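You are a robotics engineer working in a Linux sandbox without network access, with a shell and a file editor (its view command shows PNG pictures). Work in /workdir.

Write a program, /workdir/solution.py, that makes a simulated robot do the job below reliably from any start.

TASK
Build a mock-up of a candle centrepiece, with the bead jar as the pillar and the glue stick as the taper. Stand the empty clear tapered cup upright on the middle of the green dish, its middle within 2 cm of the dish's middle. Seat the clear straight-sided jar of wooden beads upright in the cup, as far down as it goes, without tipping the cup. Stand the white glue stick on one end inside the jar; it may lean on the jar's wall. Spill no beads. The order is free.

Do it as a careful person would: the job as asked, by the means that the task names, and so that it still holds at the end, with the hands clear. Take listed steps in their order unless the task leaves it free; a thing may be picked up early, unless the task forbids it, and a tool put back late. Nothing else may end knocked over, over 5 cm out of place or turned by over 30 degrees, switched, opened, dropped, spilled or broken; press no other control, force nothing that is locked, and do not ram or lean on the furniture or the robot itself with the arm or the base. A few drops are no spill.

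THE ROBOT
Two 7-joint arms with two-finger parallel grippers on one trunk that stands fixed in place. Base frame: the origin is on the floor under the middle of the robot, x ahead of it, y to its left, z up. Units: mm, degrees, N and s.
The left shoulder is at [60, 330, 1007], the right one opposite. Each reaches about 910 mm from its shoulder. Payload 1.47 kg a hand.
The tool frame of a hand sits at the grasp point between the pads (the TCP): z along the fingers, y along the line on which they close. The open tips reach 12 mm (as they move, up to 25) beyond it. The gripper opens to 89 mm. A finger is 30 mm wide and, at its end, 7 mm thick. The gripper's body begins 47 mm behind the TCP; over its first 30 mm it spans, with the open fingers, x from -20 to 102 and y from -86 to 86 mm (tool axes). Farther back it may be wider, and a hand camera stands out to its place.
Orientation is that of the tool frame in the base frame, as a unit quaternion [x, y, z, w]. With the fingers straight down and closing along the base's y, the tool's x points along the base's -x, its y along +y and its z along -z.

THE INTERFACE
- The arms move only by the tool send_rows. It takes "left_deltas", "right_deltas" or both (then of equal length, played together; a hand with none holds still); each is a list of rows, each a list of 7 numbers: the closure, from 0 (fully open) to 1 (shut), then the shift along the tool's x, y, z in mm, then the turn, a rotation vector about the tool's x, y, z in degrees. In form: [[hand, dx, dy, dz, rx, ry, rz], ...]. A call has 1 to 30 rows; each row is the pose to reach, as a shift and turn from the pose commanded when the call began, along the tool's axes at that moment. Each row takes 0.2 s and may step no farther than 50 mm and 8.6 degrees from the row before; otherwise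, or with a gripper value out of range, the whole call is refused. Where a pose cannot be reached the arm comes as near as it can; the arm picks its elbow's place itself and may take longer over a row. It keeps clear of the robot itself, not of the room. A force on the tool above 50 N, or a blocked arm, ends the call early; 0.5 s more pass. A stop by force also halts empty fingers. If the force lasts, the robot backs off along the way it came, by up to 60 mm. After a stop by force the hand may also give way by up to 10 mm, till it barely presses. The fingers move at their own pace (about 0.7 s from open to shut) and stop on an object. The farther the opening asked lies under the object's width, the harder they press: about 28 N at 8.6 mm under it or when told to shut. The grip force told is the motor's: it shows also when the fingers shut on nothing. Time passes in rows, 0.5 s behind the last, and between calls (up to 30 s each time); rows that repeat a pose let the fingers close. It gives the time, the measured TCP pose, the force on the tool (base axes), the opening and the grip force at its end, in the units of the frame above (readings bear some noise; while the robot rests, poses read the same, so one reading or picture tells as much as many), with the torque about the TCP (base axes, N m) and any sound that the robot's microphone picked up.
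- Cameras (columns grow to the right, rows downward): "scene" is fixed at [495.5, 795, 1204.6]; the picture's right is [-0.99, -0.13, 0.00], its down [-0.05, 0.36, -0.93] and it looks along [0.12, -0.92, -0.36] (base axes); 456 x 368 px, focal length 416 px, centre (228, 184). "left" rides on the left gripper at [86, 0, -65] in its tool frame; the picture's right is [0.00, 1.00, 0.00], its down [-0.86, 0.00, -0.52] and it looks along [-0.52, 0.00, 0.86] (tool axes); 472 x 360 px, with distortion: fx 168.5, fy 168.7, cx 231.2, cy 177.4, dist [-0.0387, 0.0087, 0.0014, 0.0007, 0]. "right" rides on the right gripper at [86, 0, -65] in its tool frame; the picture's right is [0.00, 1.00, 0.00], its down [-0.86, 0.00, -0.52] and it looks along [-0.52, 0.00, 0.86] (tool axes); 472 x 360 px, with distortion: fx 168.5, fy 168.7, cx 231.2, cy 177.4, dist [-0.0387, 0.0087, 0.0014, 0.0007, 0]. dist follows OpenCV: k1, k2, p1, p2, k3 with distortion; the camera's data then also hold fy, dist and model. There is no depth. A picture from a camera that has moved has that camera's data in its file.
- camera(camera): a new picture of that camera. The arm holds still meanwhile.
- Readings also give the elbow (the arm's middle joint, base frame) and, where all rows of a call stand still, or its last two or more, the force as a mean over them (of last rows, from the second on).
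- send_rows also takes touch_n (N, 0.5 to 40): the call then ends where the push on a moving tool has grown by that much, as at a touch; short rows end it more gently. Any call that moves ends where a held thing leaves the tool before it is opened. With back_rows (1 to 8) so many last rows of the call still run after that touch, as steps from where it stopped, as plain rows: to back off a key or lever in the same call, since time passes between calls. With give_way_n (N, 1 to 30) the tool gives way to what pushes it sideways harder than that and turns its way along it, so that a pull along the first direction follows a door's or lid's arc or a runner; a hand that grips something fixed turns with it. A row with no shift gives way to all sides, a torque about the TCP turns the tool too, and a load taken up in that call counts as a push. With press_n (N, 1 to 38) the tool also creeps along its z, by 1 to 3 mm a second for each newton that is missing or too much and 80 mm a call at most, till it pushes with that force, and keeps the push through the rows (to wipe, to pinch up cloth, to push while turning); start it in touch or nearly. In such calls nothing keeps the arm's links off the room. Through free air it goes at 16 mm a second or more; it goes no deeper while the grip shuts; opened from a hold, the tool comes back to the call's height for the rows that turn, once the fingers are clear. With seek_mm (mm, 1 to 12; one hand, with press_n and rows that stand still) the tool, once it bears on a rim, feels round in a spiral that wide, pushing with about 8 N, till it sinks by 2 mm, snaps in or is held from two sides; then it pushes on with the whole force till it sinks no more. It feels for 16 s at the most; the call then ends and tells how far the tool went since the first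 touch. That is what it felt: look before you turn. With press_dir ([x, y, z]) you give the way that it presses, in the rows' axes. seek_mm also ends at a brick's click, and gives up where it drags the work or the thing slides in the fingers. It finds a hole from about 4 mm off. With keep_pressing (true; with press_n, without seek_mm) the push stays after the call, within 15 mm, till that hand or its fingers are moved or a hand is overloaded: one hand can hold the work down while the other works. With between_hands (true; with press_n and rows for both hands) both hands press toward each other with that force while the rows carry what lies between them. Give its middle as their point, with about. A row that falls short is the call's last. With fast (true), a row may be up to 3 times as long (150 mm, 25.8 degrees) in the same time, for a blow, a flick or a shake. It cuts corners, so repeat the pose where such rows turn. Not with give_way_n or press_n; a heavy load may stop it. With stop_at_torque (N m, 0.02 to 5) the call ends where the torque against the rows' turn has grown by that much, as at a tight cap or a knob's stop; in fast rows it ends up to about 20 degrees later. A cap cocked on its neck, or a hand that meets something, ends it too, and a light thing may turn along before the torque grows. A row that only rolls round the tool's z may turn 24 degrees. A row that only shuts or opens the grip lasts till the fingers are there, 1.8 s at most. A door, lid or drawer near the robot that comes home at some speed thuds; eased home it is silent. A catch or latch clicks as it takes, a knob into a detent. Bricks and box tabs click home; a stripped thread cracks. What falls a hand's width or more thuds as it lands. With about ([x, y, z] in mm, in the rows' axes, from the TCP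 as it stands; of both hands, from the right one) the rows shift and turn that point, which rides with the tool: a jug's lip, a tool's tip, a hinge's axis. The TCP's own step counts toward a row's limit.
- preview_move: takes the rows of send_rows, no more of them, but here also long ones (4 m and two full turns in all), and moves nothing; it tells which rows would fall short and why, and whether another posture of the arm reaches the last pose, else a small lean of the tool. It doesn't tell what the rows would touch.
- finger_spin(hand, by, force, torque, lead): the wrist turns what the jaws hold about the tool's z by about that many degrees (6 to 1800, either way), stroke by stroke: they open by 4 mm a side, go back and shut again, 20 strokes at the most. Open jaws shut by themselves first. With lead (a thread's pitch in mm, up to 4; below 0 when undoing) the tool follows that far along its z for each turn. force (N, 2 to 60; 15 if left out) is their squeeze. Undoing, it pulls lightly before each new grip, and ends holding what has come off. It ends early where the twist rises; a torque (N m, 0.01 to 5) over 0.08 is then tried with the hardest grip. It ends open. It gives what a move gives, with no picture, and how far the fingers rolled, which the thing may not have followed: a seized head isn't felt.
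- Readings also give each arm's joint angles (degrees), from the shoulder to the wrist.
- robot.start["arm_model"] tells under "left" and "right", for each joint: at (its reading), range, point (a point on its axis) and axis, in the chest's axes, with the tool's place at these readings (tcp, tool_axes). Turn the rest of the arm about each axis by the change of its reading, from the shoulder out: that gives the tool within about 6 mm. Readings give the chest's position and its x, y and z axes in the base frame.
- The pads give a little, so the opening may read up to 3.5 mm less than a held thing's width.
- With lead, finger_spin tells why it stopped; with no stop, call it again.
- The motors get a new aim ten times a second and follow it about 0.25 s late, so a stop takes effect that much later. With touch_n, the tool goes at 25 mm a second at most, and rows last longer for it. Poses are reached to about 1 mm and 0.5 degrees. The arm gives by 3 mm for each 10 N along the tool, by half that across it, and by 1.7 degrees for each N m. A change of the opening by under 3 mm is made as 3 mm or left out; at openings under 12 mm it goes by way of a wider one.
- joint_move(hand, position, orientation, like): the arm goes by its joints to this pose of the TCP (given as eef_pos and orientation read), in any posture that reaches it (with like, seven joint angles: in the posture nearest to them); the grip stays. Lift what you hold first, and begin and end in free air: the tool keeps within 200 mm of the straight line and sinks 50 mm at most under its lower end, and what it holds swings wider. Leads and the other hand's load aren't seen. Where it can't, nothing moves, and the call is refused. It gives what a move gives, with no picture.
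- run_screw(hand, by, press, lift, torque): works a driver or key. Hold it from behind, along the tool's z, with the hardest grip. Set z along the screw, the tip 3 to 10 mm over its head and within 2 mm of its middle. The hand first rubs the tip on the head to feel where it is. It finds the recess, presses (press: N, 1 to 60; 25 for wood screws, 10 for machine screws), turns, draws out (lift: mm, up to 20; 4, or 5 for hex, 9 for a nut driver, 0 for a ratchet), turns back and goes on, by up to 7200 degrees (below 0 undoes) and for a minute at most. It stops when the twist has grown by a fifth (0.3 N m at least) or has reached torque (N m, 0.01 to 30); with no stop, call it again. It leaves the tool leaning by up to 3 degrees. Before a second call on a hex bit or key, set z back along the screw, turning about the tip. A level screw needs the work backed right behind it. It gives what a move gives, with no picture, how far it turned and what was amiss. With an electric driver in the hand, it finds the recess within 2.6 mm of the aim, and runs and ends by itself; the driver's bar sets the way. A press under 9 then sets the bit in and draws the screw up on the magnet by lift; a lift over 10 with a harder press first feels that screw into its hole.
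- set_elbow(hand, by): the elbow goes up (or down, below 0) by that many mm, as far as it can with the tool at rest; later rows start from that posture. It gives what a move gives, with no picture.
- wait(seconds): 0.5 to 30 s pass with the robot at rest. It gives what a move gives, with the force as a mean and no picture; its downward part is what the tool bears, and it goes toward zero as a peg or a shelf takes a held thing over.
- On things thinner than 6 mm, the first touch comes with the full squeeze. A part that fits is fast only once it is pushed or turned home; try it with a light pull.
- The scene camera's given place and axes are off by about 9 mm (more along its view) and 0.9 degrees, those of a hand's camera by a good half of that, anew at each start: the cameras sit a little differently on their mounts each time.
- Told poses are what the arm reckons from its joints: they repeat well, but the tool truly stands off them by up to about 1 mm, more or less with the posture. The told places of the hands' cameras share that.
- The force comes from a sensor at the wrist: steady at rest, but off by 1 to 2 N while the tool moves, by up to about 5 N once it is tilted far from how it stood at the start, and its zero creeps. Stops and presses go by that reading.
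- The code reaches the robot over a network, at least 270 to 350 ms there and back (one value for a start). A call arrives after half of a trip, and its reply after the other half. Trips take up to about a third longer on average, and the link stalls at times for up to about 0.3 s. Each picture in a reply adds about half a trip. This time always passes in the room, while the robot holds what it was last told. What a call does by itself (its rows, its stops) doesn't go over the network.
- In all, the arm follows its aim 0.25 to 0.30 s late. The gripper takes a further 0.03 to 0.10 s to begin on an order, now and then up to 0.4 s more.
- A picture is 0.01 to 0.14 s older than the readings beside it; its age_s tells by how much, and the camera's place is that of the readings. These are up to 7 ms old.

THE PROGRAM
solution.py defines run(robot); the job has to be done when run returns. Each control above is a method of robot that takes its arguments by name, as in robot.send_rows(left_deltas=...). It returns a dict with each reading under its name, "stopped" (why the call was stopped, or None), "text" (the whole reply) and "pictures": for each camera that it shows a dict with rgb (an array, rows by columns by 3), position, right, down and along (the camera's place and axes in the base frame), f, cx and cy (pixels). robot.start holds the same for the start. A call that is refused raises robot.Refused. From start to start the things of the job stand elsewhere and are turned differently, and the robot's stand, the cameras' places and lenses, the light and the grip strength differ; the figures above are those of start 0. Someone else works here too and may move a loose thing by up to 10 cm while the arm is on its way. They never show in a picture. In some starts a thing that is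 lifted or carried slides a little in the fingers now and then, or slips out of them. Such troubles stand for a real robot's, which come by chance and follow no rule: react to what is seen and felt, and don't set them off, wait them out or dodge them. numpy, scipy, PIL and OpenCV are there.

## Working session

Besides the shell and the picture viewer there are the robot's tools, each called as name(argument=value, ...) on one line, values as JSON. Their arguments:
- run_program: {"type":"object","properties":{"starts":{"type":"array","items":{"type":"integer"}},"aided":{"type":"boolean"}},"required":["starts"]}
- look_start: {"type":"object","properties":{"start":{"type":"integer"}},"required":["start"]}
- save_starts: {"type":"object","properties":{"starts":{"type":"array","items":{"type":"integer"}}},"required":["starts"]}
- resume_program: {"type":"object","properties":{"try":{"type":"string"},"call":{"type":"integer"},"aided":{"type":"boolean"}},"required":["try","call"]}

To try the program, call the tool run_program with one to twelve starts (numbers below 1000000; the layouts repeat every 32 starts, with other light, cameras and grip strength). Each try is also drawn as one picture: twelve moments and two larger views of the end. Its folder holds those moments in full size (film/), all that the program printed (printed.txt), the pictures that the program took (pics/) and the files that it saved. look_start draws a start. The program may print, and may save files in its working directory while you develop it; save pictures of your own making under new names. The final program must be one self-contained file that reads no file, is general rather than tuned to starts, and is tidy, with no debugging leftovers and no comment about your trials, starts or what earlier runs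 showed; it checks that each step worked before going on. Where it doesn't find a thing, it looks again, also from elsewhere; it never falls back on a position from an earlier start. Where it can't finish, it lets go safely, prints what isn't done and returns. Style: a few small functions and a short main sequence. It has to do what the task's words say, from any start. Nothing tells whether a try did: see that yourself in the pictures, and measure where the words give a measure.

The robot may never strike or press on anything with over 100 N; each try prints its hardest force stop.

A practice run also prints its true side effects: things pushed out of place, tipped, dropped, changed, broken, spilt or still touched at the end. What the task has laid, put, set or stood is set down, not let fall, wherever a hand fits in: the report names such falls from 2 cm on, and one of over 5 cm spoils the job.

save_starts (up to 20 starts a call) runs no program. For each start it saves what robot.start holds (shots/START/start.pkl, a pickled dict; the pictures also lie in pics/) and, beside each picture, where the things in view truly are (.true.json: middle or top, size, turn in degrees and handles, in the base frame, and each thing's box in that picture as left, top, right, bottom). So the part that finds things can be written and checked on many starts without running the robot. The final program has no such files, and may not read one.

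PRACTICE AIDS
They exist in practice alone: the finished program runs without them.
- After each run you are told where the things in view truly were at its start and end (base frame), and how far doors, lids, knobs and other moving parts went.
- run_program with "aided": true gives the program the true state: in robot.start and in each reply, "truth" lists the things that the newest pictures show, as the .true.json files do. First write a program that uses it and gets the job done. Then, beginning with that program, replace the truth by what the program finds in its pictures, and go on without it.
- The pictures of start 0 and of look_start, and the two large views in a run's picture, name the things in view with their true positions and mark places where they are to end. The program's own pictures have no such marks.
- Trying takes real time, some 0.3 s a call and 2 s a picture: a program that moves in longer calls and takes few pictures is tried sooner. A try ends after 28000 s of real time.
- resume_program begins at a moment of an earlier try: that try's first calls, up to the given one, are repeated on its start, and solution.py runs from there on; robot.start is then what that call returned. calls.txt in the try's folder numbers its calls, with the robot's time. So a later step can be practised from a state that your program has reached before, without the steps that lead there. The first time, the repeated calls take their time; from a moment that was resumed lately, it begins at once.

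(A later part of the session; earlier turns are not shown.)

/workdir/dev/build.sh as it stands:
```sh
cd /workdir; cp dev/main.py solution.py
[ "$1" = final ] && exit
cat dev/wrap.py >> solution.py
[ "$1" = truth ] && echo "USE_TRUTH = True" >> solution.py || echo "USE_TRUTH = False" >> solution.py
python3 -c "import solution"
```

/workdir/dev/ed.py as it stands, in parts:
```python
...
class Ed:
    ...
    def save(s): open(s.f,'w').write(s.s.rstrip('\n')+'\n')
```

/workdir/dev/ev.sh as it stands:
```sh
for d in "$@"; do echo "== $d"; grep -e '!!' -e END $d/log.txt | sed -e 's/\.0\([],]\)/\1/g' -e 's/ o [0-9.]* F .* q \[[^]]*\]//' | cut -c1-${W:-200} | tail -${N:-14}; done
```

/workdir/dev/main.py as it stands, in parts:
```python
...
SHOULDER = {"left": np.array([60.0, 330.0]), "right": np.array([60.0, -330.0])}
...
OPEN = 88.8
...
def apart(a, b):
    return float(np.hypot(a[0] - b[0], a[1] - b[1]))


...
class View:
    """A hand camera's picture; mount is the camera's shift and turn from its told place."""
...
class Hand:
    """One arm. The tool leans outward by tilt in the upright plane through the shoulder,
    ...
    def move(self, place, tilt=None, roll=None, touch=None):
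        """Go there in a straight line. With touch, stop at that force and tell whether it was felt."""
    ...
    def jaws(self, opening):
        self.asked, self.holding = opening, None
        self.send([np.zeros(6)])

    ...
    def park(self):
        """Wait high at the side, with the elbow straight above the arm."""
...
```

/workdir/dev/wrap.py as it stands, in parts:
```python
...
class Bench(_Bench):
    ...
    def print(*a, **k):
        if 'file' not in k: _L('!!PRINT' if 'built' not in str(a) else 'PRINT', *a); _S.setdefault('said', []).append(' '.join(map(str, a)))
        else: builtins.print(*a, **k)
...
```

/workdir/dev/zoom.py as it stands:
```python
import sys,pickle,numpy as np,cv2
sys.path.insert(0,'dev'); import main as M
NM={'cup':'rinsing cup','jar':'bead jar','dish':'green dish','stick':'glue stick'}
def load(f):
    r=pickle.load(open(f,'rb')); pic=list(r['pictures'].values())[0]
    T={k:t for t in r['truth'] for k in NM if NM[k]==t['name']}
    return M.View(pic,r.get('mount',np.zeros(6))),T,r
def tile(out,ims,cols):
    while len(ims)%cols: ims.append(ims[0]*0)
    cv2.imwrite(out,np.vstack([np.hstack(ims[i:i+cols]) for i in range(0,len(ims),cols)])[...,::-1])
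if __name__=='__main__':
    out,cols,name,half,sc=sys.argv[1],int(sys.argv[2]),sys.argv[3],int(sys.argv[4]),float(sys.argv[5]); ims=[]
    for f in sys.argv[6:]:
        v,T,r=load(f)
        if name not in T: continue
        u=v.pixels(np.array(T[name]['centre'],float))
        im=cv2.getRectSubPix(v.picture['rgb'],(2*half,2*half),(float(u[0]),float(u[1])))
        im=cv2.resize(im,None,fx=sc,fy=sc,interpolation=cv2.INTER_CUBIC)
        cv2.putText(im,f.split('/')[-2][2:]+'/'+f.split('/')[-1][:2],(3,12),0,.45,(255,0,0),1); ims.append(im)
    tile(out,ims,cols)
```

run_program(starts=[14,20], aided=true)

```text
start 14: the program ran to its end; ended at 303 s after 152 calls; force stops 0; side effects: none; picture: runs/013_start14/film.png
truly, at the start (base frame, mm): rinsing cup middle [621.0, 55.0, 805.0], turned -75.0 degrees; green dish middle [691.0, 206.0, 773.0], turned 63.0 degrees; bead jar middle [767.0, -273.0, 803.0], turned 24.0 degrees; glue stick middle [630.0, -200.0, 765.0], turned 0.0 degrees
truly, at the end (base frame, mm): rinsing cup middle [621.0, 55.0, 805.0], turned -75.0 degrees; green dish middle [691.0, 206.0, 773.0], turned 63.0 degrees; bead jar middle [767.0, -273.0, 803.0], turned 24.0 degrees; glue stick middle [624.0, -152.0, 765.0], turned -81.0 degrees
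The centrepiece is built.

start 20: the program ran to its end; ended at 245 s after 116 calls; force stops 0; side effects: none; picture: runs/013_start20/film.png
truly, at the start (base frame, mm): rinsing cup middle [632.0, 79.0, 805.0], turned -85.0 degrees; green dish middle [608.0, 356.0, 773.0], turned -20.0 degrees; bead jar middle [725.0, -80.0, 803.0], turned 71.0 degrees; glue stick middle [580.0, -150.0, 765.0], turned 0.0 degrees
truly, at the end (base frame, mm): rinsing cup middle [632.0, 79.0, 805.0], turned -85.0 degrees; green dish middle [608.0, 356.0, 773.0], turned -20.0 degrees; bead jar middle [725.0, -80.0, 803.0], turned 71.0 degrees; glue stick middle [574.0, -94.0, 766.0], turned 96.0 degrees
The centrepiece is built.
```

```bash
cd /workdir && W=150 N=40 bash dev/ev.sh runs/013_* | grep -v END; grep -h -e grip/ -e "_stick.*stopped" runs/013_*/log.txt | cut -c1-100; grep -h "find stick" runs/013_*/log.txt | cut -c1-100
```

```text
== runs/013_start14
  79.5 !!PRINT far 20.0 -79.0
 111.8     find stick w140: None !!MISSED
 116.2     find stick w140: None !!MISSED
 118.8     find stick w140: ([640, -213.4], 89, 0.81) err [ -1.  -13.4] !!WRONG
 121.6 !!PRINT far 14.0 -78.0
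 153.8     find stick w140: ([651.1, -229.3], 91, 0.76) err [ -1.9 -30.3] !!WRONG
 193.3     find stick w140: None !!MISSED
 197.2     find stick w140: None !!MISSED
 199.7 !!PRINT far 17.0 -37.0
 226.0     find stick w140: None !!MISSED
 230.1     find stick w140: None !!MISSED
 232.7     find stick w140: None !!MISSED
 242.4     find stick w140: ([634.8, -180.4], 49, 0.67) err [3.8 6.6] !!WRONG
 272.2 !!PRINT far 16.0 9.0
== runs/013_start20
  61.3 !!PRINT far 20.0 -72.0
  77.3 !!PRINT the stick slipped out of the fingers
  78.6 !!MOVED stick [608, -163, 766] -> [612, -164, 766] tilt 90 yaw -11.0 -11.0 jaws/put_back/build
  91.4 !!PRINT far 13.0 -66.0
 112.7 !!MOVED stick [622, -165, 766] -> [618, -164, 766] tilt 90 yaw -9.0 -10.0 jaws/lay_stick/build
 159.7 !!PRINT far 16.0 -24.0
 218.5 !!PRINT far 16.0 20.0
 232.6 !!PRINT the stick slipped out of the fingers
  91.7 #39 r move/pick_stick/build [ 621.9 -223.3  791.4] o 26.8 F [0.0, -0.1, 0.4] q [ -8  27  17 1
  94.7 #41 r jaws/grip/pick_stick [ 621.4 -224.4  789.9] o 9.9 F [1.0, -0.9, 2.7] q [ -8  27  17 123
 134.1 #61 r move/pick_stick/build [ 635.3 -223.1  790.6] o 29.6 F [-0.2, 0.1, 0.2] q [  0  29  10 1
 136.5 #63 r jaws/grip/pick_stick [ 633.9 -223.7  789.5] o 10.9 F [0.1, -0.6, 1.1] q [  0  28  10 11
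 174.8 #81 r move/pick_stick/build [ 652.9 -151.3  785.5] o 33.5 F [-0.3, -0.4, 1.0] q [  6  42  13 
 177.3 #83 r jaws/grip/pick_stick [ 650.8 -151.3  786.6] o 10.9 F [0.0, 0.1, 0.1] q [  6  41  13  90
 210.0 #100 r move/pick_stick/build [ 598.2 -205.7  791.3] o 28.9 F [-0.5, -0.2, 1.2] q [ 11  23   2
 212.3 #102 r jaws/grip/pick_stick [ 597.5 -204.6  790.3] o 10.9 F [-0.6, 0.9, 2.5] q [ 11  23   2 1
 254.0 #125 r move/pick_stick/build [ 665.  -146.1  785.3] o 34.3 F [-0.2, -0.2, 0.7] q [  6  44  14
 256.5 #127 r jaws/grip/pick_stick [ 664.9 -145.6  786.7] o 10.9 F [0.0, 0.1, 0.2] q [  6  44  14  8
 281.9 #139 r move/pick_stick/build [ 588.6 -158.4  789.5] o 28.9 F [0.0, -0.1, 0.3] q [ 10  24   8 
 284.4 #141 r jaws/grip/pick_stick [ 588.3 -157.8  789. ] o 10.9 F [0.5, -1.9, 3.6] q [  9  24   8 1
  73.5 #28 r move/pick_stick/build [ 569.6 -173.6  790.6] o 27.7 F [-0.6, -0.2, 0.4] q [ -3  22  18 
  75.8 #30 r jaws/grip/pick_stick [ 571.9 -176.5  788.5] o 10.4 F [-0.8, -0.2, 2.5] q [ -3  22  17 1
  77.3 #31 r move/lift_to/pick_stick [ 571.2 -176.2  839.4] o 2.2 F [-0.1, 0.0, -0.3] q [-10  15  25
 103.7 #43 r move/pick_stick/build [ 602.2 -188.1  789.2] o 29.2 F [-0.3, 0.2, 0.3] q [ -3  26  17 1
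 106.0 #45 r jaws/grip/pick_stick [ 601.3 -187.3  787.7] o 10.8 F [-0.5, 0.3, 0.5] q [ -3  26  18 12
 141.4 #61 r move/pick_stick/build [ 624.4 -116.4  784.2] o 33.8 F [0.2, -0.1, 0.8] q [  6  40  18  
 143.9 #63 r jaws/grip/pick_stick [ 623.8 -117.5  785.1] o 10.8 F [0.0, 0.0, 0.1] q [  6  39  18  95
 169.6 #75 r move/pick_stick/build [ 566.4 -163.7  789.2] o 28.4 F [-0.3, 0.0, 0.1] q [  4  21  13 1
 172.2 #77 r jaws/grip/pick_stick [ 565.4 -162.2  788.4] o 10.8 F [0.4, 0.6, 2.4] q [  5  21  12 129
 200.6 #92 r move/pick_stick/build [ 631.5 -114.8  784.1] o 33.8 F [-0.6, -0.1, 0.8] q [ 17  40   5 
 203.1 #94 r jaws/grip/pick_stick [ 631.5 -114.7  784.9] o 10.8 F [-0.5, 0.1, -0.3] q [ 17  39   5  
 228.8 #106 r move/pick_stick/build [ 556.8 -120.2  789.1] o 28.8 F [0.0, 0.2, 1.1] q [ 22  22   0 1
 231.1 #108 r jaws/grip/pick_stick [ 558.3 -120.8  788.3] o 10.8 F [0.4, -1.4, 2.4] q [ 22  22   0 1
 232.6 #109 r move/lift_to/pick_stick [ 557.7 -120.   839.1] o 1.4 F [0.0, 0.2, -0.2] q [ 22  15   1
  33.0     find stick w210: None
  37.6     find stick w210: None
  51.8     find stick w210: None missed
  56.4     find stick w210: None missed
  61.4     find stick w210: ([819.7, -208.2], 152, 0.52) err [189.7  -8.2] wrong
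  65.8     find stick w140: None
  70.1     find stick w140: None
  72.7     find stick w140: None
  76.3     find stick w210: ([628.9, -198.2], 92, 0.93) err [-1.1  1.8]
  79.5     find stick w140: ([628.9, -197.2], 90, 0.98) err [-1.1  2.8]
 111.8     find stick w140: None !!MISSED
 116.2     find stick w140: None !!MISSED
 118.8     find stick w140: ([640.0, -213.4], 89, 0.81) err [ -1.  -13.4] !!WRONG
 121.6     find stick w140: ([640.0, -197.4], 89, 1.0) err [-1.   2.6]
 153.8     find stick w140: ([651.1, -229.3], 91, 0.76) err [ -1.9 -30.3] !!WRONG
 158.3     find stick w140: ([651.1, -199.3], 87, 0.98) err [-1.9 -0.3]
 160.9     find stick w140: ([651.1, -197.3], 89, 1.01) err [-1.9  1.7]
 193.3     find stick w140: None !!MISSED
 197.2     find stick w140: None !!MISSED
 199.7     find stick w140: ([620.2, -184.8], 50, 0.82) err [-0.8  3.2]
 226.0     find stick w140: None !!MISSED
 230.1     find stick w140: None !!MISSED
 232.7     find stick w140: None !!MISSED
 235.7     find stick w210: None missed
 239.1     find stick w210: ([629.8, -184.2], 50, 0.95) err [-1.2  2.8]
 242.4     find stick w140: ([634.8, -180.4], 49, 0.67) err [3.8 6.6] !!WRONG
 272.2     find stick w140: ([618.2, -152.0], 9, 0.84) err [6.2 3. ]
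  33.9     find stick w210: None
  38.4     find stick w210: ([579.7, -149.6], 91, 0.95) err [-0.3  0.4]
  52.9     find stick w210: ([578.8, -180.7], 89, 0.82) err [ -1.2 -30.7] wrong
  57.5     find stick w210: ([578.7, -148.1], 90, 0.75) err [-1.3  1.9]
  61.3     find stick w140: ([577.7, -147.6], 89, 0.95) err [-2.3  2.4]
  87.4     find stick w140: ([610.6, -165.9], 80, 1.02) err [-1.4 -1.9]
  91.4     find stick w140: ([610.3, -161.8], 81, 1.04) err [-1.7  2.2]
 122.9     find stick w140: ([615.8, -164.3], 79, 1.01) err [-2.2 -0.3]
 127.7     find stick w140: ([616.1, -162.3], 80, 1.0) err [-1.9  1.7]
 159.7     find stick w140: ([589.8, -144.6], 42, 0.96) err [1.8 3.4]
 185.3     find stick w140: ([596.3, -147.3], 40, 0.96) err [-2.7 -0.3]
 189.7     find stick w140: ([597.8, -146.0], 43, 1.01) err [-1.2  1. ]
 218.5     find stick w140: ([587.5, -116.8], 3, 1.03) err [2.5 0.2]
```

```bash
cd /workdir && F=$(grep -B1 -h "w140.*!!" runs/013_start14/log.txt | grep pic | awk '{print "runs/013_start14/"$4".pkl"}'); python3 dev/zoom.py /tmp/a.png 5 stick 85 2 $F
```

```text
(no output)
```

View /tmp/a.png

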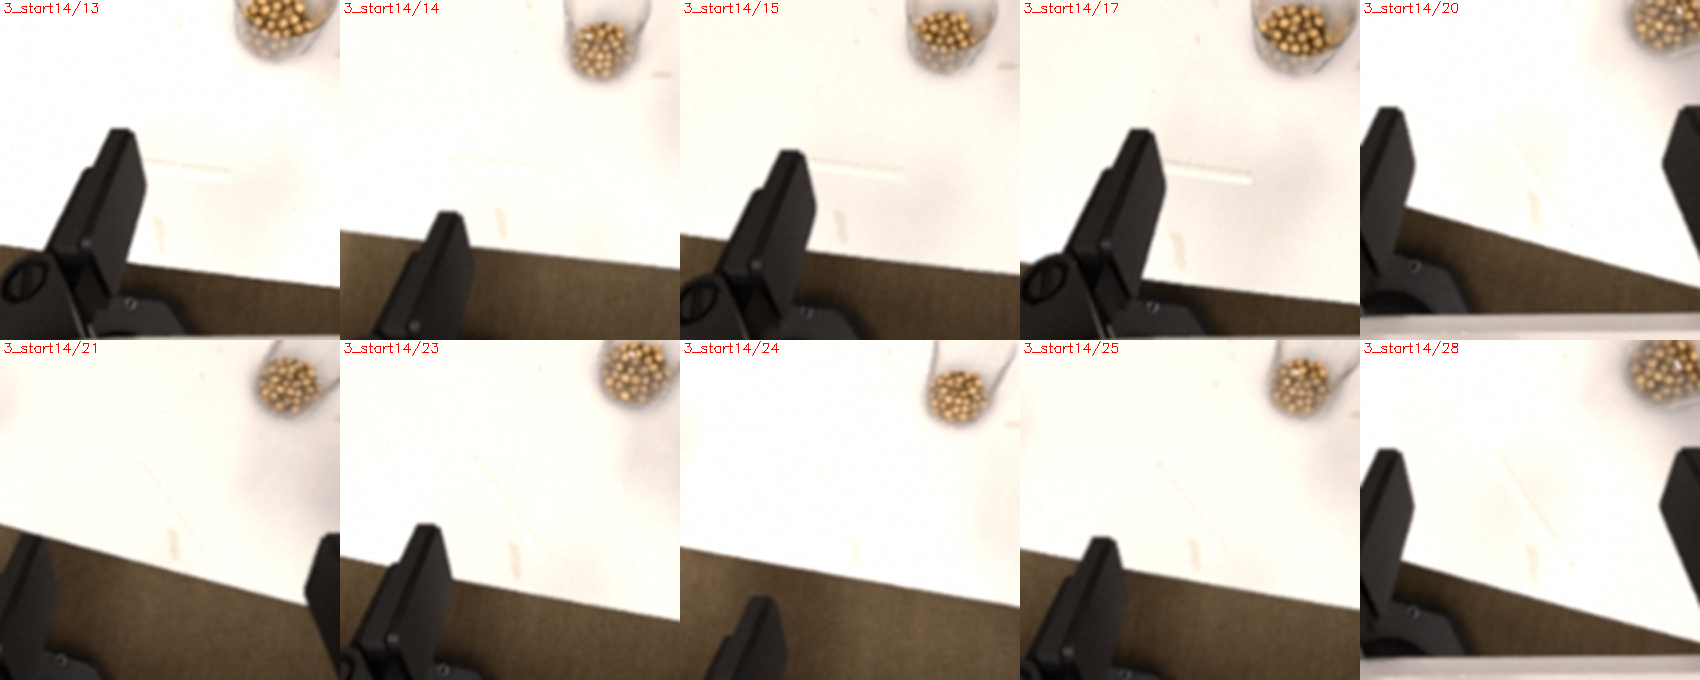

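```bash
cd /workdir && python3 - <<'E'
import sys; sys.path.insert(0,'dev'); from ed import Ed
e=Ed()
e.rep('''        return View(self.robot.camera(camera=self.side)["pictures"][self.side], self.mount)
''','''        """The exposure wavers, so a washed-out picture is taken again and the best one is kept."""
        views = []
        while len(views) < 4 and all(view.washed_out > 0.05 for view in views):
            views.append(View(self.robot.camera(camera=self.side)["pictures"][self.side], self.mount))
        return min(views, key=lambda view: view.washed_out)
''')
e.rep('''        colours = np.log(cv2.blur''','''        self.washed_out = (self.rgb.min(2) > 245).mean()
        colours = np.log(cv2.blur''')
e.rep("            if apart(sighting.place, last) < 25:","            if apart(sighting.place, last) < 12:")
e.rep("for _ in range(len(looks) + 3):","for _ in range(len(looks) + 4):")
e.save()
E
bash dev/build.sh dev
```

```text
(no output)
```

run_program(starts=[14,18,21,22,23,24,25,26,27,28,30,31], aided=true)

```text
start 14: the program ran to its end; ended at 195 s after 98 calls; force stops 0; side effects: none; picture: runs/014_start14/film.png
truly, at the start (base frame, mm): rinsing cup middle [621.0, 55.0, 805.0], turned -75.0 degrees; green dish middle [691.0, 206.0, 773.0], turned 63.0 degrees; bead jar middle [767.0, -273.0, 803.0], turned 24.0 degrees; glue stick middle [630.0, -200.0, 765.0], turned 0.0 degrees
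truly, at the end (base frame, mm): rinsing cup middle [691.0, 208.0, 809.0], turned -59.0 degrees; green dish middle [691.0, 206.0, 773.0], turned 63.0 degrees; bead jar middle [691.0, 208.0, 843.0], turned 60.0 degrees; glue stick middle [684.0, 193.0, 858.0], turned 27.0 degrees
The centrepiece is built.

start 18: the program ran to its end; ended at 304 s after 137 calls; force stops 0; side effects: none; picture: runs/014_start18/film.png
truly, at the start (base frame, mm): rinsing cup middle [771.0, 63.0, 805.0], turned -17.0 degrees; green dish middle [674.0, 314.0, 773.0], turned -173.0 degrees; bead jar middle [811.0, -108.0, 803.0], turned -24.0 degrees; glue stick middle [680.0, -200.0, 765.0], turned 0.0 degrees
truly, at the end (base frame, mm): rinsing cup middle [675.0, 315.0, 809.0], turned 2.0 degrees; green dish middle [674.0, 314.0, 773.0], turned -173.0 degrees; bead jar middle [675.0, 315.0, 843.0], turned 11.0 degrees; glue stick middle [682.0, 327.0, 860.0], turned -1.0 degrees
The centrepiece is built.

start 21: the program ran to its end; ended at 279 s after 135 calls; force stops 0; side effects: none; picture: runs/014_start21/film.png
truly, at the start (base frame, mm): rinsing cup middle [704.0, 28.0, 805.0], turned 176.0 degrees; green dish middle [731.0, 197.0, 773.0], turned -54.0 degrees; bead jar middle [781.0, -370.0, 803.0], turned 88.0 degrees; glue stick middle [630.0, -200.0, 765.0], turned 0.0 degrees
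truly, at the end (base frame, mm): rinsing cup middle [735.0, 198.0, 809.0], turned -163.0 degrees; green dish middle [731.0, 197.0, 773.0], turned -54.0 degrees; bead jar middle [734.0, 198.0, 842.0], turned 143.0 degrees; glue stick middle [738.0, 213.0, 859.0], turned 16.0 degrees
truly, parts that move: glue gun switch slides from 0 (shut) to 10 (open) mm: 0 at the start, 0 to 0 on the way, 0 at the end; glue gun trigger slides from 0 (shut) to 14 (open) mm: -0 at the start, -0 to -0 on the way, -0 at the end
The centrepiece is built.

start 22: the program ran to its end; ended at 254 s after 118 calls; force stops 0; side effects: none; picture: runs/014_start22/film.png
truly, at the start (base frame, mm): rinsing cup middle [673.0, 27.0, 805.0], turned 177.0 degrees; green dish middle [684.0, 233.0, 773.0], turned 136.0 degrees; bead jar middle [698.0, -196.0, 803.0], turned 96.0 degrees; glue stick middle [630.0, -200.0, 765.0], turned 0.0 degrees
truly, at the end (base frame, mm): rinsing cup middle [686.0, 235.0, 809.0], turned -164.0 degrees; green dish middle [684.0, 233.0, 773.0], turned 136.0 degrees; bead jar middle [686.0, 236.0, 842.0], turned 123.0 degrees; glue stick middle [698.0, 229.0, 859.0], turned 80.0 degrees
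The centrepiece is built.

start 23: the program ran to its end; ended at 278 s after 138 calls; force stops 0; side effects: none; picture: runs/014_start23/film.png
truly, at the start (base frame, mm): rinsing cup middle [763.0, -64.0, 805.0], turned -21.0 degrees; green dish middle [737.0, 161.0, 773.0], turned 78.0 degrees; bead jar middle [694.0, -264.0, 803.0], turned -158.0 degrees; glue stick middle [630.0, -200.0, 765.0], turned 0.0 degrees
truly, at the end (base frame, mm): rinsing cup middle [739.0, 163.0, 809.0], turned -5.0 degrees; green dish middle [737.0, 161.0, 773.0], turned 78.0 degrees; bead jar middle [737.0, 161.0, 843.0], turned -118.0 degrees; glue stick middle [719.0, 155.0, 860.0], turned 79.0 degrees
The centrepiece is built.

start 24: the program ran to its end; ended at 181 s after 89 calls; force stops 0; side effects: none; picture: runs/014_start24/film.png
truly, at the start (base frame, mm): rinsing cup middle [837.0, -118.0, 805.0], turned 116.0 degrees; green dish middle [750.0, 70.0, 773.0], turned -106.0 degrees; bead jar middle [800.0, -319.0, 803.0], turned 157.0 degrees; glue stick middle [680.0, -150.0, 765.0], turned 0.0 degrees
truly, at the end (base frame, mm): rinsing cup middle [751.0, 69.0, 809.0], turned 132.0 degrees; green dish middle [750.0, 70.0, 773.0], turned -106.0 degrees; bead jar middle [751.0, 68.0, 843.0], turned -174.0 degrees; glue stick middle [744.0, 83.0, 859.0], turned 45.0 degrees
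truly, parts that move: glue gun switch slides from 0 (shut) to 10 (open) mm: 0 at the start, 0 to 0 on the way, 0 at the end; glue gun trigger slides from 0 (shut) to 14 (open) mm: -0 at the start, -0 to -0 on the way, -0 at the end
The centrepiece is built.

start 25: the program ran to its end; ended at 323 s after 145 calls; force stops 0; side effects: none; picture: runs/014_start25/film.png
truly, at the start (base frame, mm): rinsing cup middle [679.0, -13.0, 805.0], turned 79.0 degrees; green dish middle [706.0, 261.0, 773.0], turned 14.0 degrees; bead jar middle [772.0, -330.0, 803.0], turned -19.0 degrees; glue stick middle [630.0, -200.0, 765.0], turned 0.0 degrees
truly, at the end (base frame, mm): rinsing cup middle [705.0, 260.0, 809.0], turned 102.0 degrees; green dish middle [706.0, 261.0, 773.0], turned 14.0 degrees; bead jar middle [705.0, 259.0, 842.0], turned 31.0 degrees; glue stick middle [711.0, 270.0, 859.0], turned 86.0 degrees
The centrepiece is built.

start 26: the program ran to its end; ended at 249 s after 114 calls; force stops 0; side effects: none; picture: runs/014_start26/film.png
truly, at the start (base frame, mm): rinsing cup middle [722.0, -56.0, 805.0], turned 116.0 degrees; green dish middle [689.0, 198.0, 773.0], turned -27.0 degrees; bead jar middle [601.0, 52.0, 803.0], turned 166.0 degrees; glue stick middle [630.0, -150.0, 765.0], turned 0.0 degrees
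truly, at the end (base frame, mm): rinsing cup middle [688.0, 199.0, 809.0], turned 137.0 degrees; green dish middle [689.0, 198.0, 773.0], turned -27.0 degrees; bead jar middle [688.0, 199.0, 843.0], turned -178.0 degrees; glue stick middle [684.0, 182.0, 859.0], turned -23.0 degrees
The centrepiece is built.

start 27: the program ran to its end; ended at 434 s after 343 calls; force stops 0; side effects: bead jar tipped; spilled 21 ml or g; bead jar was dropped, not set down; something was spilt; picture: runs/014_start27/film.png
truly, at the start (base frame, mm): rinsing cup middle [626.0, 21.0, 805.0], turned 55.0 degrees; green dish middle [626.0, 317.0, 773.0], turned -80.0 degrees; bead jar middle [623.0, -364.0, 803.0], turned -90.0 degrees; glue stick middle [580.0, -200.0, 765.0], turned 0.0 degrees
truly, at the end (base frame, mm): rinsing cup middle [628.0, 317.0, 809.0], turned 82.0 degrees; green dish middle [626.0, 317.0, 773.0], turned -80.0 degrees; bead jar middle [680.0, 1011.0, 34.0], turned -6.0 degrees; glue stick middle [580.0, -200.0, 765.0], turned 0.0 degrees
truly, parts that move: glue gun switch slides from 0 (shut) to 10 (open) mm: 0 at the start, 0 to 0 on the way, 0 at the end
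Stopping: the jar was not found. Not in place: jar, stick.

start 28: the program ran to its end; ended at 214 s after 140 calls; force stops 0; side effects: none; picture: runs/014_start28/film.png
truly, at the start (base frame, mm): rinsing cup middle [770.0, -112.0, 805.0], turned 46.0 degrees; green dish middle [702.0, 133.0, 773.0], turned 47.0 degrees; bead jar middle [669.0, -374.0, 803.0], turned -178.0 degrees; glue stick middle [680.0, -250.0, 765.0], turned 0.0 degrees
truly, at the end (base frame, mm): rinsing cup middle [703.0, 132.0, 809.0], turned 58.0 degrees; green dish middle [702.0, 133.0, 773.0], turned 47.0 degrees; bead jar middle [703.0, 132.0, 843.0], turned -139.0 degrees; glue stick middle [688.0, 141.0, 859.0], turned 28.0 degrees
The centrepiece is built.

start 30: the program ran to its end; ended at 277 s after 137 calls; force stops 0; side effects: none; picture: runs/014_start30/film.png
truly, at the start (base frame, mm): rinsing cup middle [785.0, 21.0, 805.0], turned -177.0 degrees; green dish middle [680.0, 265.0, 773.0], turned 79.0 degrees; bead jar middle [868.0, -117.0, 803.0], turned 141.0 degrees; glue stick middle [680.0, -200.0, 765.0], turned 0.0 degrees
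truly, at the end (base frame, mm): rinsing cup middle [682.0, 263.0, 809.0], turned -153.0 degrees; green dish middle [680.0, 265.0, 773.0], turned 79.0 degrees; bead jar middle [682.0, 263.0, 843.0], turned 174.0 degrees; glue stick middle [696.0, 269.0, 858.0], turned 23.0 degrees
The centrepiece is built.

start 31: the program ran to its end; ended at 326 s after 178 calls; force stops 0; side effects: none; picture: runs/014_start31/film.png
truly, at the start (base frame, mm): rinsing cup middle [742.0, 198.0, 805.0], turned 66.0 degrees; green dish middle [712.0, 330.0, 773.0], turned 3.0 degrees; bead jar middle [751.0, -344.0, 803.0], turned -168.0 degrees; glue stick middle [630.0, -200.0, 765.0], turned 0.0 degrees
truly, at the end (base frame, mm): rinsing cup middle [711.0, 331.0, 809.0], turned 80.0 degrees; green dish middle [712.0, 330.0, 773.0], turned 3.0 degrees; bead jar middle [711.0, 331.0, 843.0], turned -110.0 degrees; glue stick middle [703.0, 344.0, 860.0], turned 10.0 degrees
truly, parts that move: glue gun switch slides from 0 (shut) to 10 (open) mm: 0 at the start, 0 to 0 on the way, 0 at the end
The centrepiece is built.
```

```bash
cd /workdir && W=170 N=10 bash dev/ev.sh runs/014_* | grep -v END
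```

```text
== runs/014_start14
  76.9 !!MOVED cup [621, 55, 805] -> [685, 27, 805] tilt 0 yaw -75.0 -74.0 move/look_over/pick_round
== runs/014_start18
 152.6     find dish w8: ([674.8, 308.7], 0, 0.81) err [ 0.8 -5.3] !!WRONG
== runs/014_start21
  74.7 !!MOVED cup [704, 28, 805] -> [685, -46, 805] tilt 0 yaw 176.0 179.0 move/look_over/pick_round
  74.7 !!MOVED cup [685, -46, 805] -> [681, -64, 805] tilt 0 yaw 179.0 179.0 look_over/pick_round/bring_round
 123.1 !!PRINT Trying again: the jar slipped out of the fingers.
 190.7 #94 l move/carry/jar_into_cup [636.3  89.9 892.7]  rel [-30.4  -0.4  34.2] tilt 3 !!SLID jar [-2.2 -0.   3.2]
 202.6 #102 l move/set_down/jar_into_cup [735.4 198.7 892.4] stopped in row 4 (left hand): the force on the tool changed by as much rel [-33.   -0.4  36.7] tilt 2 !!SLID 
== runs/014_start22
  75.4 !!MOVED cup [673, 27, 805] -> [618, 30, 805] tilt 0 yaw 177.0 176.0 move/look_over/pick_round
  75.4     find cup w110: None !!MISSED
  75.4 !!PRINT Trying again: the cup is no longer there.
 179.6 !!PRINT Trying again: the stick slipped out of the fingers.
== runs/014_start23
 114.3 !!PRINT Trying again: the jar slipped out of the fingers.
 138.7 !!PRINT Trying again: the jar slipped out of the fingers.
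 167.9 #85 r move/carry/jar_into_cup [750.7  16.8 892.5]  rel [-31.2   0.4  33.2] tilt 3 !!SLID jar [-0.9  0.   2.5]
 207.9 #106 r move/stand_stick/bring_stick [662.1 -98.5 861.8] stopped in row 12 (right hand): the held thing left the tool; the comm rel [-68.8  -1.1  86.8] tilt 90 !!SL
 207.9 !!PRINT Trying again: the stick slipped out of the fingers.
== runs/014_start24
  64.7 !!MOVED cup [837, -118, 805] -> [888, -85, 805] tilt 0 yaw 116.0 118.0 move/look_over/pick_round
== runs/014_start25
== runs/014_start26
 163.6 !!MOVED stick [630, -150, 765] -> [709, -141, 766] tilt 90 yaw 0.0 169.0 move/pick_stick/bring_stick
 168.2 !!PRINT Trying again: the fingers did not shut on the stick.
 226.6 #104 r move/stand_stick/bring_stick [ 670.5  185.2 1013.8]  rel [-45.7   0.1  22.5] tilt 1 !!SLID stick [-2.2 -0.2  2.4]
== runs/014_start27
 189.2     inhand [3.  8.  7.7] true out 1.0 sunk -7.9 tilt 1 !!WRONG
 192.5 !!PRINT Trying again: the left arm did not get there (out of reach).
 198.4 !!MOVED jar [609, -19, 923] -> [605, -15, 802] tilt 0 yaw -59.0 -57.0 jaws/put_back/build
 242.8 !!PRINT Trying again: the left arm did not get there (out of reach).
 245.9 !!MOVED jar [627, 308, 919] -> [681, 1011, 34] tilt 90 yaw -27.0 -6.0 jaws/put_back/build
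 248.8 !!PRINT Trying again: the left arm did not get there (out of reach).
 425.3 !!PRINT Stopping: the jar was not found. Not in place: jar, stick.
== runs/014_start28
  74.0 !!MOVED cup [770, -112, 805] -> [793, -39, 805] tilt 0 yaw 46.0 44.0 move/look_over/pick_round
  74.0 !!MOVED cup [793, -39, 805] -> [799, -20, 805] tilt 0 yaw 44.0 44.0 look_over/pick_round/bring_round
 171.3 !!MOVED stick [680, -250, 765] -> [676, -250, 765] tilt 90 yaw 0.0 0.0 jaws/grip/pick_stick
== runs/014_start30
  77.3 !!MOVED cup [785, 21, 805] -> [750, 75, 805] tilt 0 yaw -177.0 -174.0 move/look_over/pick_round
  91.0 #39 l move/carry/cup_onto_dish [710.7 185.2 883.1] stopped in row 7 (left hand): the held thing left the tool; the comman rel [-14.7  59.1  95.9] tilt 0 !!SLID cup
  91.0 !!PRINT Trying again: the cup slipped out of the fingers.
 123.4     find cup on dish w25: ([675.3, 263.9], 0, 0.64) err [-5.7 -1.1] !!WRONG
== runs/014_start31
  75.2 !!MOVED cup [742, 198, 805] -> [670, 185, 805] tilt 0 yaw 66.0 67.0 move/look_over/pick_round
  75.2 !!MOVED cup [670, 185, 805] -> [647, 180, 805] tilt 0 yaw 67.0 67.0 look_over/pick_round/bring_round
  75.2     find cup w110: None !!MISSED
  75.2 !!PRINT Trying again: the cup is no longer there.
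```

```bash
cd /workdir && awk '$1>140 && $1<252' runs/014_start27/log.txt | grep -v "pic " | sed -e 's/ F \[[^]]*\]//' | cut -c1-200
```

```text
 141.5 #90 r move/carry/bring_round [625.7   0.5 893.3] o 67.5 q [ 30  24  -1 121  -7 -10   7]  rel [-29.4  -0.2  30.4] tilt 1
 144.7 #91 r move/set_down/bring_round [625.7  -0.1 845.1] o 67.5 q [ 32  31  -3 121  -6 -17   6] stopped in row 4 (right hand): the force on the tool changed by as muc rel [-29.2  -0.9  30.3] tilt 0
 146.0 #92 r jaws/set_down/bring_round [625.7  -0.2 845. ] o 88.9 q [ 32  31  -3 121  -6 -17   6]  
 147.5 #93 r move/set_down/bring_round [588.8 -22.1 887. ] o 88.9 q [ 33  19  -4 131  -6 -15   6]  
 148.9 #94 r move/lift_to/look_over [589.  -21.4 960.4] o 88.9 q [ 27  10   2 129  -7  -4   6]  
 152.0 #95 r move/look_over/follow [598.7 282.5 960.5] o 88.9 q [ 44  46   6  71 -10  17   6]  
 152.0     find dish w140: ([627.2, 317.6], 0, 0.99) err [1.2 0.6]
 152.0     find jar in cup w30: None
 154.6 #98 r move/look_over/inspect [554.8 234.8 961.1] o 88.9 q [ 43  33   6  94 -10   8   7]  
 154.6     find cup on dish w25: ([627.9, 318.2], 0, 0.55) err [-0.1  1.2]
 161.3 #101 r move/park/use [ 471.  -417.7 1060.1] o 88.9 q [ -2 -31  -9 139  -7  47   5]  
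 162.6 #102 r park/use/follow [ 470.8 -417.3 1059.6] o 88.9 q [-13 -30   1 139   1  46   0]  
 166.7 #103 l move/look_over/follow [586.4  22.3 959.4] o 88.9 q [ 19  10   8 129 -21  -4  18]  
 166.7     find jar w140: ([626.3, 0.5], 0, 0.97) err [ 0.3 -0.5]
 170.3 #108 l move/look_over/pick_round [587.4  23.  889.9] o 88.9 q [ 38  19 -13 130 -23 -15  22]  
 170.3     find jar w110: ([625.9, 1.1], 0, 0.98) err [-0.1  0.1]
 175.7 #113 l move/pick_round/bring_round [624.9   0.2 844.8] o 88.9 q [ 36  32 -11 120 -21 -17  22]  
 177.7 #114 l jaws/grip/pick_round [625.1   0.7 844.5] o 66.0 q [ 36  32 -11 120 -21 -18  22]  
 179.6 #116 l move/lift_to/carry [625.    0.5 892.6] o 66.0 q [ 32  25  -6 120 -24 -11  22]  rel [-28.7   0.   30.1] tilt 0
 182.9 #117 l move/carry/jar_into_cup [550.5 195.  893.3] o 66.0 q [ 41   4 -28 152  -7 -21   7]  rel [-28.7   0.6  31.1] tilt 0
 184.6 #118 l move/lift_to/jar_into_cup [550.6 194.7 963.6] o 66.0 q [  9  -8  12 149  32  -6 -26]  rel [-29.    0.7  29.9] tilt 0
 184.6     find dish w8: ([628.2, 315.3], 0, 0.84) err [ 2.2 -1.7]
 189.2 #123 l move/jar_into_cup/bring_round [628.5 313.2 962.6] o 66.0 q [-10   2  13 138   5  -5  -5]  rel [-29.    0.9  31.3] tilt 1
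 189.2     inhand [3.  8.  7.7] true out 1.0 sunk -7.9 tilt 1 !!WRONG
 192.5 #128 l move/jar_into_cup/bring_round [628.9 340.2 967.8] o 66.4 q [ -9   1   8 133  -2   9   2]  rel [-28.6   0.2  30.8] tilt 8
 192.5 !!PRINT Trying again: the left arm did not get there (out of reach).
 197.2 #129 l move/carry/put_back [612.7 -20.8 964.8] o 66.4 q [ 14  17  18 113 -15  14  11]  rel [-28.6   0.3  30.8] tilt 8
 198.4 !!MOVED jar [609.0, -19.0, 923.0] -> [605.0, -15.0, 802.0] tilt 0 yaw -59.0 -57.0 jaws/put_back/build
 198.4 #130 l jaws/put_back/build [612.7 -20.6 964.6] o 81.6 q [ 14  17  18 113 -15  14  11]  
 199.7 #131 l jaws/put_back/build [612.6 -20.6 964.5] o 88.4 q [ 14  17  18 113 -15  14  11]  
 203.2 #132 l move/look_over/follow [582.  319.  960.7] o 88.4 q [  0  -6   2 148   7  -7  -6]  
 203.2     find dish w140: ([628.1, 315.7], 0, 0.99) err [ 2.1 -1.3]
 203.2     find jar in cup w30: None
 206.7 #137 l move/look_over/inspect [518.2 318.7 959.9] o 88.4 q [  1 -18   3 160   8  -7  -6]  
 206.7     find cup on dish w25: ([628.8, 317.7], 0, 0.77) err [0.8 0.7]
 211.9 #142 l move/look_over/follow [586.9  23.6 959.2] o 88.4 q [ 24   9   4 129 -17  -4  14]  
 211.9     find jar w140: ([606.2, -14.4], 0, 0.97) err [1.2 0.6]
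 215.9 #147 l move/look_over/follow [568.6   9.7 959.7] o 88.4 q [ 24   8   5 131 -17  -4  14]  
 215.9     find jar w140: ([605.7, -15.0], 0, 0.95) err [0.7 0. ]
 220.2 #152 l move/look_over/pick_round [566.9   8.  890. ] o 88.4 q [ 40  18 -11 133 -18 -16  18]  
 220.2     find jar w110: ([605.3, -14.6], 0, 0.96) err [0.3 0.4]
 225.7 #157 l move/pick_round/bring_round [605.6 -14.5 844.7] o 88.4 q [ 37  30  -9 122 -17 -18  18]  
 227.7 #158 l jaws/grip/pick_round [604.9 -14.6 845.1] o 66.4 q [ 38  30  -9 122 -17 -18  18]  
 231.1 #163 l move/lift_to/carry [605.1 -14.1 892.8] o 66.4 q [ 34  23  -5 123 -19 -12  18]  rel [-30.    0.7  30.5] tilt 0
 234.4 #164 l move/carry/jar_into_cup [551.7 195.  893.1] o 66.4 q [ 37   4 -24 152  -7 -22   6]  rel [-30.3   0.2  30.7] tilt 0
 236.1 #165 l move/lift_to/jar_into_cup [551.3 194.3 964.2] o 66.4 q [ 12  -8   8 150  21  -7 -17]  rel [-30.1   0.5  29.5] tilt 0
 236.1     find dish w8: ([627.5, 315.3], 0, 0.86) err [ 1.5 -1.7]
 240.7 #170 l move/jar_into_cup/bring_round [629.2 321.3 963.1] o 66.4 q [ -4   2   6 138   7  -5  -6]  rel [-29.9   1.   29.6] tilt 0
 240.7     inhand [1. 0. 0.] true out -0.2 sunk -0.4 tilt 0 
 242.8 #173 l move/jar_into_cup/bring_round [627.8 302.  952.4] o 66.4 q [  0   3   4 139   2  -7  -2]  rel [-29.8   0.9  30.2] tilt 0
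 242.8 !!PRINT Trying again: the left arm did not get there (out of reach).
 243.9 #174 l move/lift_to/carry [627.4 310.4 961.5] o 66.4 q [  0   2   2 139   4  -6  -3]  rel [-30.3   2.   29.9] tilt 0
 245.9 !!MOVED jar [627.0, 308.0, 919.0] -> [681.0, 1011.0, 34.0] tilt 90 yaw -27.0 -6.0 jaws/put_back/build
 245.9 #175 l jaws/put_back/build [627.8 318.6 962.1] o 81.6 q [  2   2  -1 138   0  -5   0]  
 247.2 #176 l jaws/put_back/build [627.  298.5 962.9] o 88.4 q [  3   2   0 138   0  -5   0]  
 248.8 #177 l move/look_over/follow [583.7 322.9 960.5] o 88.4 q [  4  -5  -6 147 -15  -7  12]  
 248.8 !!PRINT Trying again: the left arm did not get there (out of reach).
 249.8 #178 l jaws/put_back/build [583.9 322.8 960.6] o 88.4 q [  4  -5  -6 147 -15  -7  12]  
 250.9 #179 l jaws/put_back/build [583.9 322.8 960.6] o 88.4 q [  4  -5  -6 147 -15  -7  12]  
 251.9 #180 l move/look_over/follow [583.7 316.7 960.7] o 88.4 q [  0  -6  -2 147 -16  -6  13]  
 251.9     find dish w140: ([628.5, 316.1], 0, 0.98) err [ 2.5 -0.9]
 251.9     find jar in cup w30: None
```

```bash
cd /workdir; cp dev/main.py solution.py; cat >> solution.py <<'E'


SW = [0]
def _bearing(self, xy):
    o = xy[:2] - SHOULDER[self.side]
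    return np.degrees(np.arctan2(o[1], o[0])) + SW[0]
Hand.bearing = _bearing
def build(bench):
    hand = bench.hands[0]; robot = hand.robot
    for h in bench.hands: h.park()
    for sw in (0, 20, -20):
        hand.park(); 
        while SW[0] != sw:
            SW[0] += 5 * np.sign(sw - SW[0]); hand.move(hand.place)
        out = []
        for x in (570, 595, 620, 645):
            row = []
            for y, z in ((240, 963), (280, 963), (320, 963), (320, 940), (350, 963), (400, 963)):
                goal = np.array([x, y, z], float); e = 0
                for k in range(2):
                    try: hand.move(goal, 45, 0)
                    except Setback: pass
                    e = max(e, np.linalg.norm(hand.measured[0] - goal))
                r = robot.wait(seconds=0.8); e = max(e, np.linalg.norm(np.array(r['left_eef_pos']) - goal))
                q = r['left_joint angles']
                row.append('%4.1f(%3d,%3d,%3d)' % (e, q[1], q[4], q[5]))
            print('SW', sw, x, ' '.join(row))
E
cat dev/wrap.py >> solution.py
```

```text
(no output)
```

run_program(starts=[27], aided=true)

```text
start 27: the program ran to its end; ended at 352 s after 244 calls; force stops 0; side effects: none; picture: runs/015_start27/film.png
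truly, at the start (base frame, mm): rinsing cup middle [626.0, 21.0, 805.0], turned 55.0 degrees; green dish middle [626.0, 317.0, 773.0], turned -80.0 degrees; bead jar middle [623.0, -364.0, 803.0], turned -90.0 degrees; glue stick middle [580.0, -200.0, 765.0], turned 0.0 degrees
truly, at the end (base frame, mm): rinsing cup middle [626.0, 21.0, 805.0], turned 55.0 degrees; green dish middle [626.0, 317.0, 773.0], turned -80.0 degrees; bead jar middle [623.0, -364.0, 803.0], turned -90.0 degrees; glue stick middle [580.0, -200.0, 765.0], turned 0.0 degrees
The centrepiece is built.
```

```bash
cd /workdir && grep -h -e 'PRINT' -e CRASH -e Error runs/015_*/log.txt | cut -c16-
```

```text
SW 0 570  0.7( -7, 10, -6)  1.1( -7,  9, -7)  0.9( -8,  9, -7)  0.7( -4, 11,-11)  0.4( -8, 10, -6)  0.9( -7,  9, -6)
SW 0 595  1.3( -2,  7, -6)  0.9( -3,  8, -6)  0.5( -3,  7, -6)  1.1(  0,  5,-10)  0.7( -3,  6, -6)  0.5( -3,  3, -6)
SW 0 620  0.4(  1,  0, -5)  0.4(  0, -3, -5)  0.6(  0, -5, -5)  0.5(  3, -3, -9)  0.8(  0, -4, -5)  0.8(  1, -3, -5)
SW 0 645  1.3(  5, -4, -4)  0.8(  5,  0, -4)  1.6(  4, -1, -4)  0.6(  7, -1, -8)  0.6(  4,  0, -5)  0.9(  5,  1, -4)
SW 20 570  0.3(-16,-39,  1)  0.9(-16,-38,  2)  0.6(-17,-38,  2)  0.8(-18,-42, -2)  0.5(-16,-39,  1)  0.6(-15,-41,  2)
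SW 20 595  0.7(-13,-43,  3)  1.0(-13,-42,  3)  0.9(-13,-42,  3)  0.2(-16,-45, -1)  0.5(-13,-43,  3)  0.4(-13,-44,  3)
SW 20 620  1.0(-12,-42,  4)  0.5(-11,-45,  4)  0.6(-11,-45,  4)  0.7(-16,-43,  0)  0.7(-12,-44,  4)  0.5(-12,-42,  4)
SW 20 645  0.7(-13,-36,  4)  0.3(-13,-39,  4)  0.5(-13,-38,  4)  0.5(-18,-35,  0)  0.5(-14,-36,  3)  0.8(-14,-36,  4)
SW -20 570  0.5( -7, 68, 12)  0.6( -8, 69, 11)  0.2( -8, 68, 10)  0.7( -5, 79, 10)  0.7( -9, 66, 10)  0.5( -8, 67, 10)
SW -20 595  0.9( -2, 70, 13)  0.5( -3, 69, 12)  0.8( -3, 70, 12)  0.3(  0, 80, 12)  0.8( -3, 68, 12)  0.6( -3, 69, 12)
SW -20 620  0.7(  1, 68, 14)  0.4(  1, 70, 14)  0.7(  0, 70, 14)  0.4(  3, 79, 14)  1.1(  0, 69, 14)  0.5(  1, 69, 14)
SW -20 645  1.0(  6, 67, 15)  0.7(  5, 68, 15)  0.8(  5, 69, 15)  1.1(  7, 78, 14)  1.2(  5, 69, 15)  0.9(  6, 69, 16)
e centrepiece is built.
```

```bash
cd /workdir && cp dev/main.py solution.py; cat >> solution.py <<'E'


SW = [0]
def _bearing(self, xy):
    o = xy[:2] - SHOULDER[self.side]
    return np.degrees(np.arctan2(o[1], o[0])) + SW[0]
Hand.bearing = _bearing
def build(bench):
    hand = bench.hands[0]; robot = hand.robot
    for h in bench.hands: h.park()
    for sw in (0, 20, -20):
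        hand.park(); 
        while SW[0] != sw:
            SW[0] += 5 * np.sign(sw - SW[0]); hand.move(hand.place)
        for x in (616, 622, 626, 629, 632, 638):
            row = []
            for y, z, t in ((195, 963, 45), (317, 963, 45), (317, 963, 37), (317, 963, 45), (317, 951, 45)):
                goal = np.array([x if y > 200 else 550, y, z], float); e = 0
                for k in range(2):
                    try: hand.move(goal, t, 0)
                    except Setback: pass
                    e = max(e, np.linalg.norm(hand.measured[0] - goal))
                    if e < 6: break
                hand.jaws(OPEN); e = max(e, np.linalg.norm(hand.measured[0] - goal))
                r = robot.wait(seconds=0.8); e = max(e, np.linalg.norm(np.array(r['left_eef_pos']) - goal))
                q = r['left_joint angles']
                row.append('%4.1f(%3d,%3.1f,%3d,%3d)' % (e, q[0], q[1], q[4], q[5]))
            print('SW', sw, x, ' '.join(row))
E
cat dev/wrap.py >> solution.py
```

```text
(no output)
```

run_program(starts=[27], aided=true)

```text
start 27: the program ran to its end; ended at 445 s after 301 calls; force stops 0; side effects: none; picture: runs/016_start27/film.png
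truly, at the start (base frame, mm): rinsing cup middle [626.0, 21.0, 805.0], turned 55.0 degrees; green dish middle [626.0, 317.0, 773.0], turned -80.0 degrees; bead jar middle [623.0, -364.0, 803.0], turned -90.0 degrees; glue stick middle [580.0, -200.0, 765.0], turned 0.0 degrees
truly, at the end (base frame, mm): rinsing cup middle [626.0, 21.0, 805.0], turned 55.0 degrees; green dish middle [626.0, 317.0, 773.0], turned -80.0 degrees; bead jar middle [623.0, -364.0, 803.0], turned -90.0 degrees; glue stick middle [580.0, -200.0, 765.0], turned 0.0 degrees
The centrepiece is built.
```

```bash
cd /workdir && grep -h -e 'PRINT' -e CRASH -e Error runs/016_*/log.txt | cut -c16-
```

```text
SW 0 616  1.6( 14,-8.9, 11, -7)  0.9(  0,-0.1,  9, -6)  0.9( -1,-0.7,  0,  8)  0.9( -1,-0.3, -1, -5)  1.1(  0,1.4, -1, -8)
SW 0 622  1.1( 13,-8.9, -2, -7)  1.1(  5,0.9,  6, -5)  0.3(  5,0.4,  0,  8)  0.9(  5,0.7,  4, -5)  0.6(  4,2.5,  5, -7)
SW 0 626  0.4( 15,-8.9,  4, -6)  1.1(  2,1.5,  1, -5)  0.8(  2,1.2,  0,  8)  0.5(  3,1.5,  3, -5)  1.0(  2,3.2,  3, -7)
SW 0 629  0.8( 15,-8.7,  3, -6)  0.7(  4,2.1,  2, -5)  0.7(  4,1.6,  1,  8)  0.7(  5,2.1,  0, -5)  0.8(  4,3.5,  0, -7)
SW 0 632  0.9( 15,-8.7,  0, -7)  0.5(  3,2.5,  5, -5)  0.3(  4,2.1,  1,  8)  0.6(  4,2.6,  1, -5)  0.3(  3,4.1,  2, -7)
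SW 0 638  0.3( 14,-8.8,  1, -6)  0.5(  5,3.5,  1, -4)  0.4(  5,3.2,  1,  8)  0.5(  5,3.5,  2, -4)  0.7(  3,5.1,  2, -6)
SW 20 616  0.9(-45,-19.2,-28,  0)  1.3(-86,-15.1,-32,  2)  0.4(-86,-4.7,-31, 15)  0.9(-86,-14.7,-33,  2)  0.6(-91,-16.3,-33,  0)
SW 20 622  0.5(-44,-18.8,-29,  1)  0.8(-91,-13.7,-38,  3)  0.5(-100,-4.9,-31, 15)  0.6(-91,-12.6,-42,  4)  0.4(-96,-14.8,-41,  1)
SW 20 626  0.5(-41,-16.9,-39,  2)  0.9(-97,-10.2,-48,  5)  0.7(-108,-5.0,-31, 15)  0.9(-99,-8.2,-54,  7)  0.8(-103,-11.5,-52,  4)
SW 20 629  1.0(-38,-15.6,-44,  2)  0.4(-70,7.5,-76, 20)  0.2(-74,13.9,-61, 28)  0.2(-70,7.7,-76, 20)  0.2(-67,10.6,-81, 22)
SW 20 632  1.2(-40,-16.0,-47,  2)  0.4(-66,7.7,-76, 20)  0.6(-68,11.3,-58, 26)  0.7(-64,7.2,-74, 19)  0.9(-61,9.9,-82, 21)
SW 20 638  1.1(-38,-15.6,-46,  3)  0.6(-64,9.8,-77, 21)  0.2(-66,13.4,-60, 28)  0.5(-62,9.3,-76, 21)  0.6(-60,11.3,-82, 22)
SW -20 616  0.5( 29,-9.0, 68, 11)  0.8( 22,-0.1, 70, 13)  0.9( 20,0.1, 41, 18)  0.3( 21,0.0, 69, 14)  0.2( 21,1.5, 74, 13)
SW -20 622  1.4( 28,-8.9, 69, 11)  1.1( 20,1.1, 68, 14)  0.4( 19,1.3, 42, 18)  0.3( 19,1.0, 68, 14)  1.3( 19,2.5, 75, 13)
SW -20 626  0.5( 26,-8.8, 69, 12)  0.7( 18,1.9, 69, 14)  0.4( 18,2.1, 42, 18)  0.4( 17,1.8, 69, 14)  0.5( 17,3.3, 74, 14)
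SW -20 629  0.3( 24,-8.8, 71, 12)  0.7( 16,2.4, 70, 14)  0.4( 17,2.6, 42, 19)  0.4( 16,2.3, 68, 14)  0.5( 15,3.9, 73, 14)
SW -20 632  1.2( 22,-8.8, 69, 12)  1.3( 14,2.9, 69, 14)  0.4( 15,3.0, 42, 19)  0.6( 14,2.9, 69, 14)  0.8( 14,4.2, 73, 14)
SW -20 638  0.4( 26,-8.9, 68, 12)  0.5( 19,3.9, 69, 15)  0.8( 20,4.5, 44, 19)  0.5( 18,3.9, 68, 15)  0.5( 18,5.3, 73, 15)
e centrepiece is built.
```

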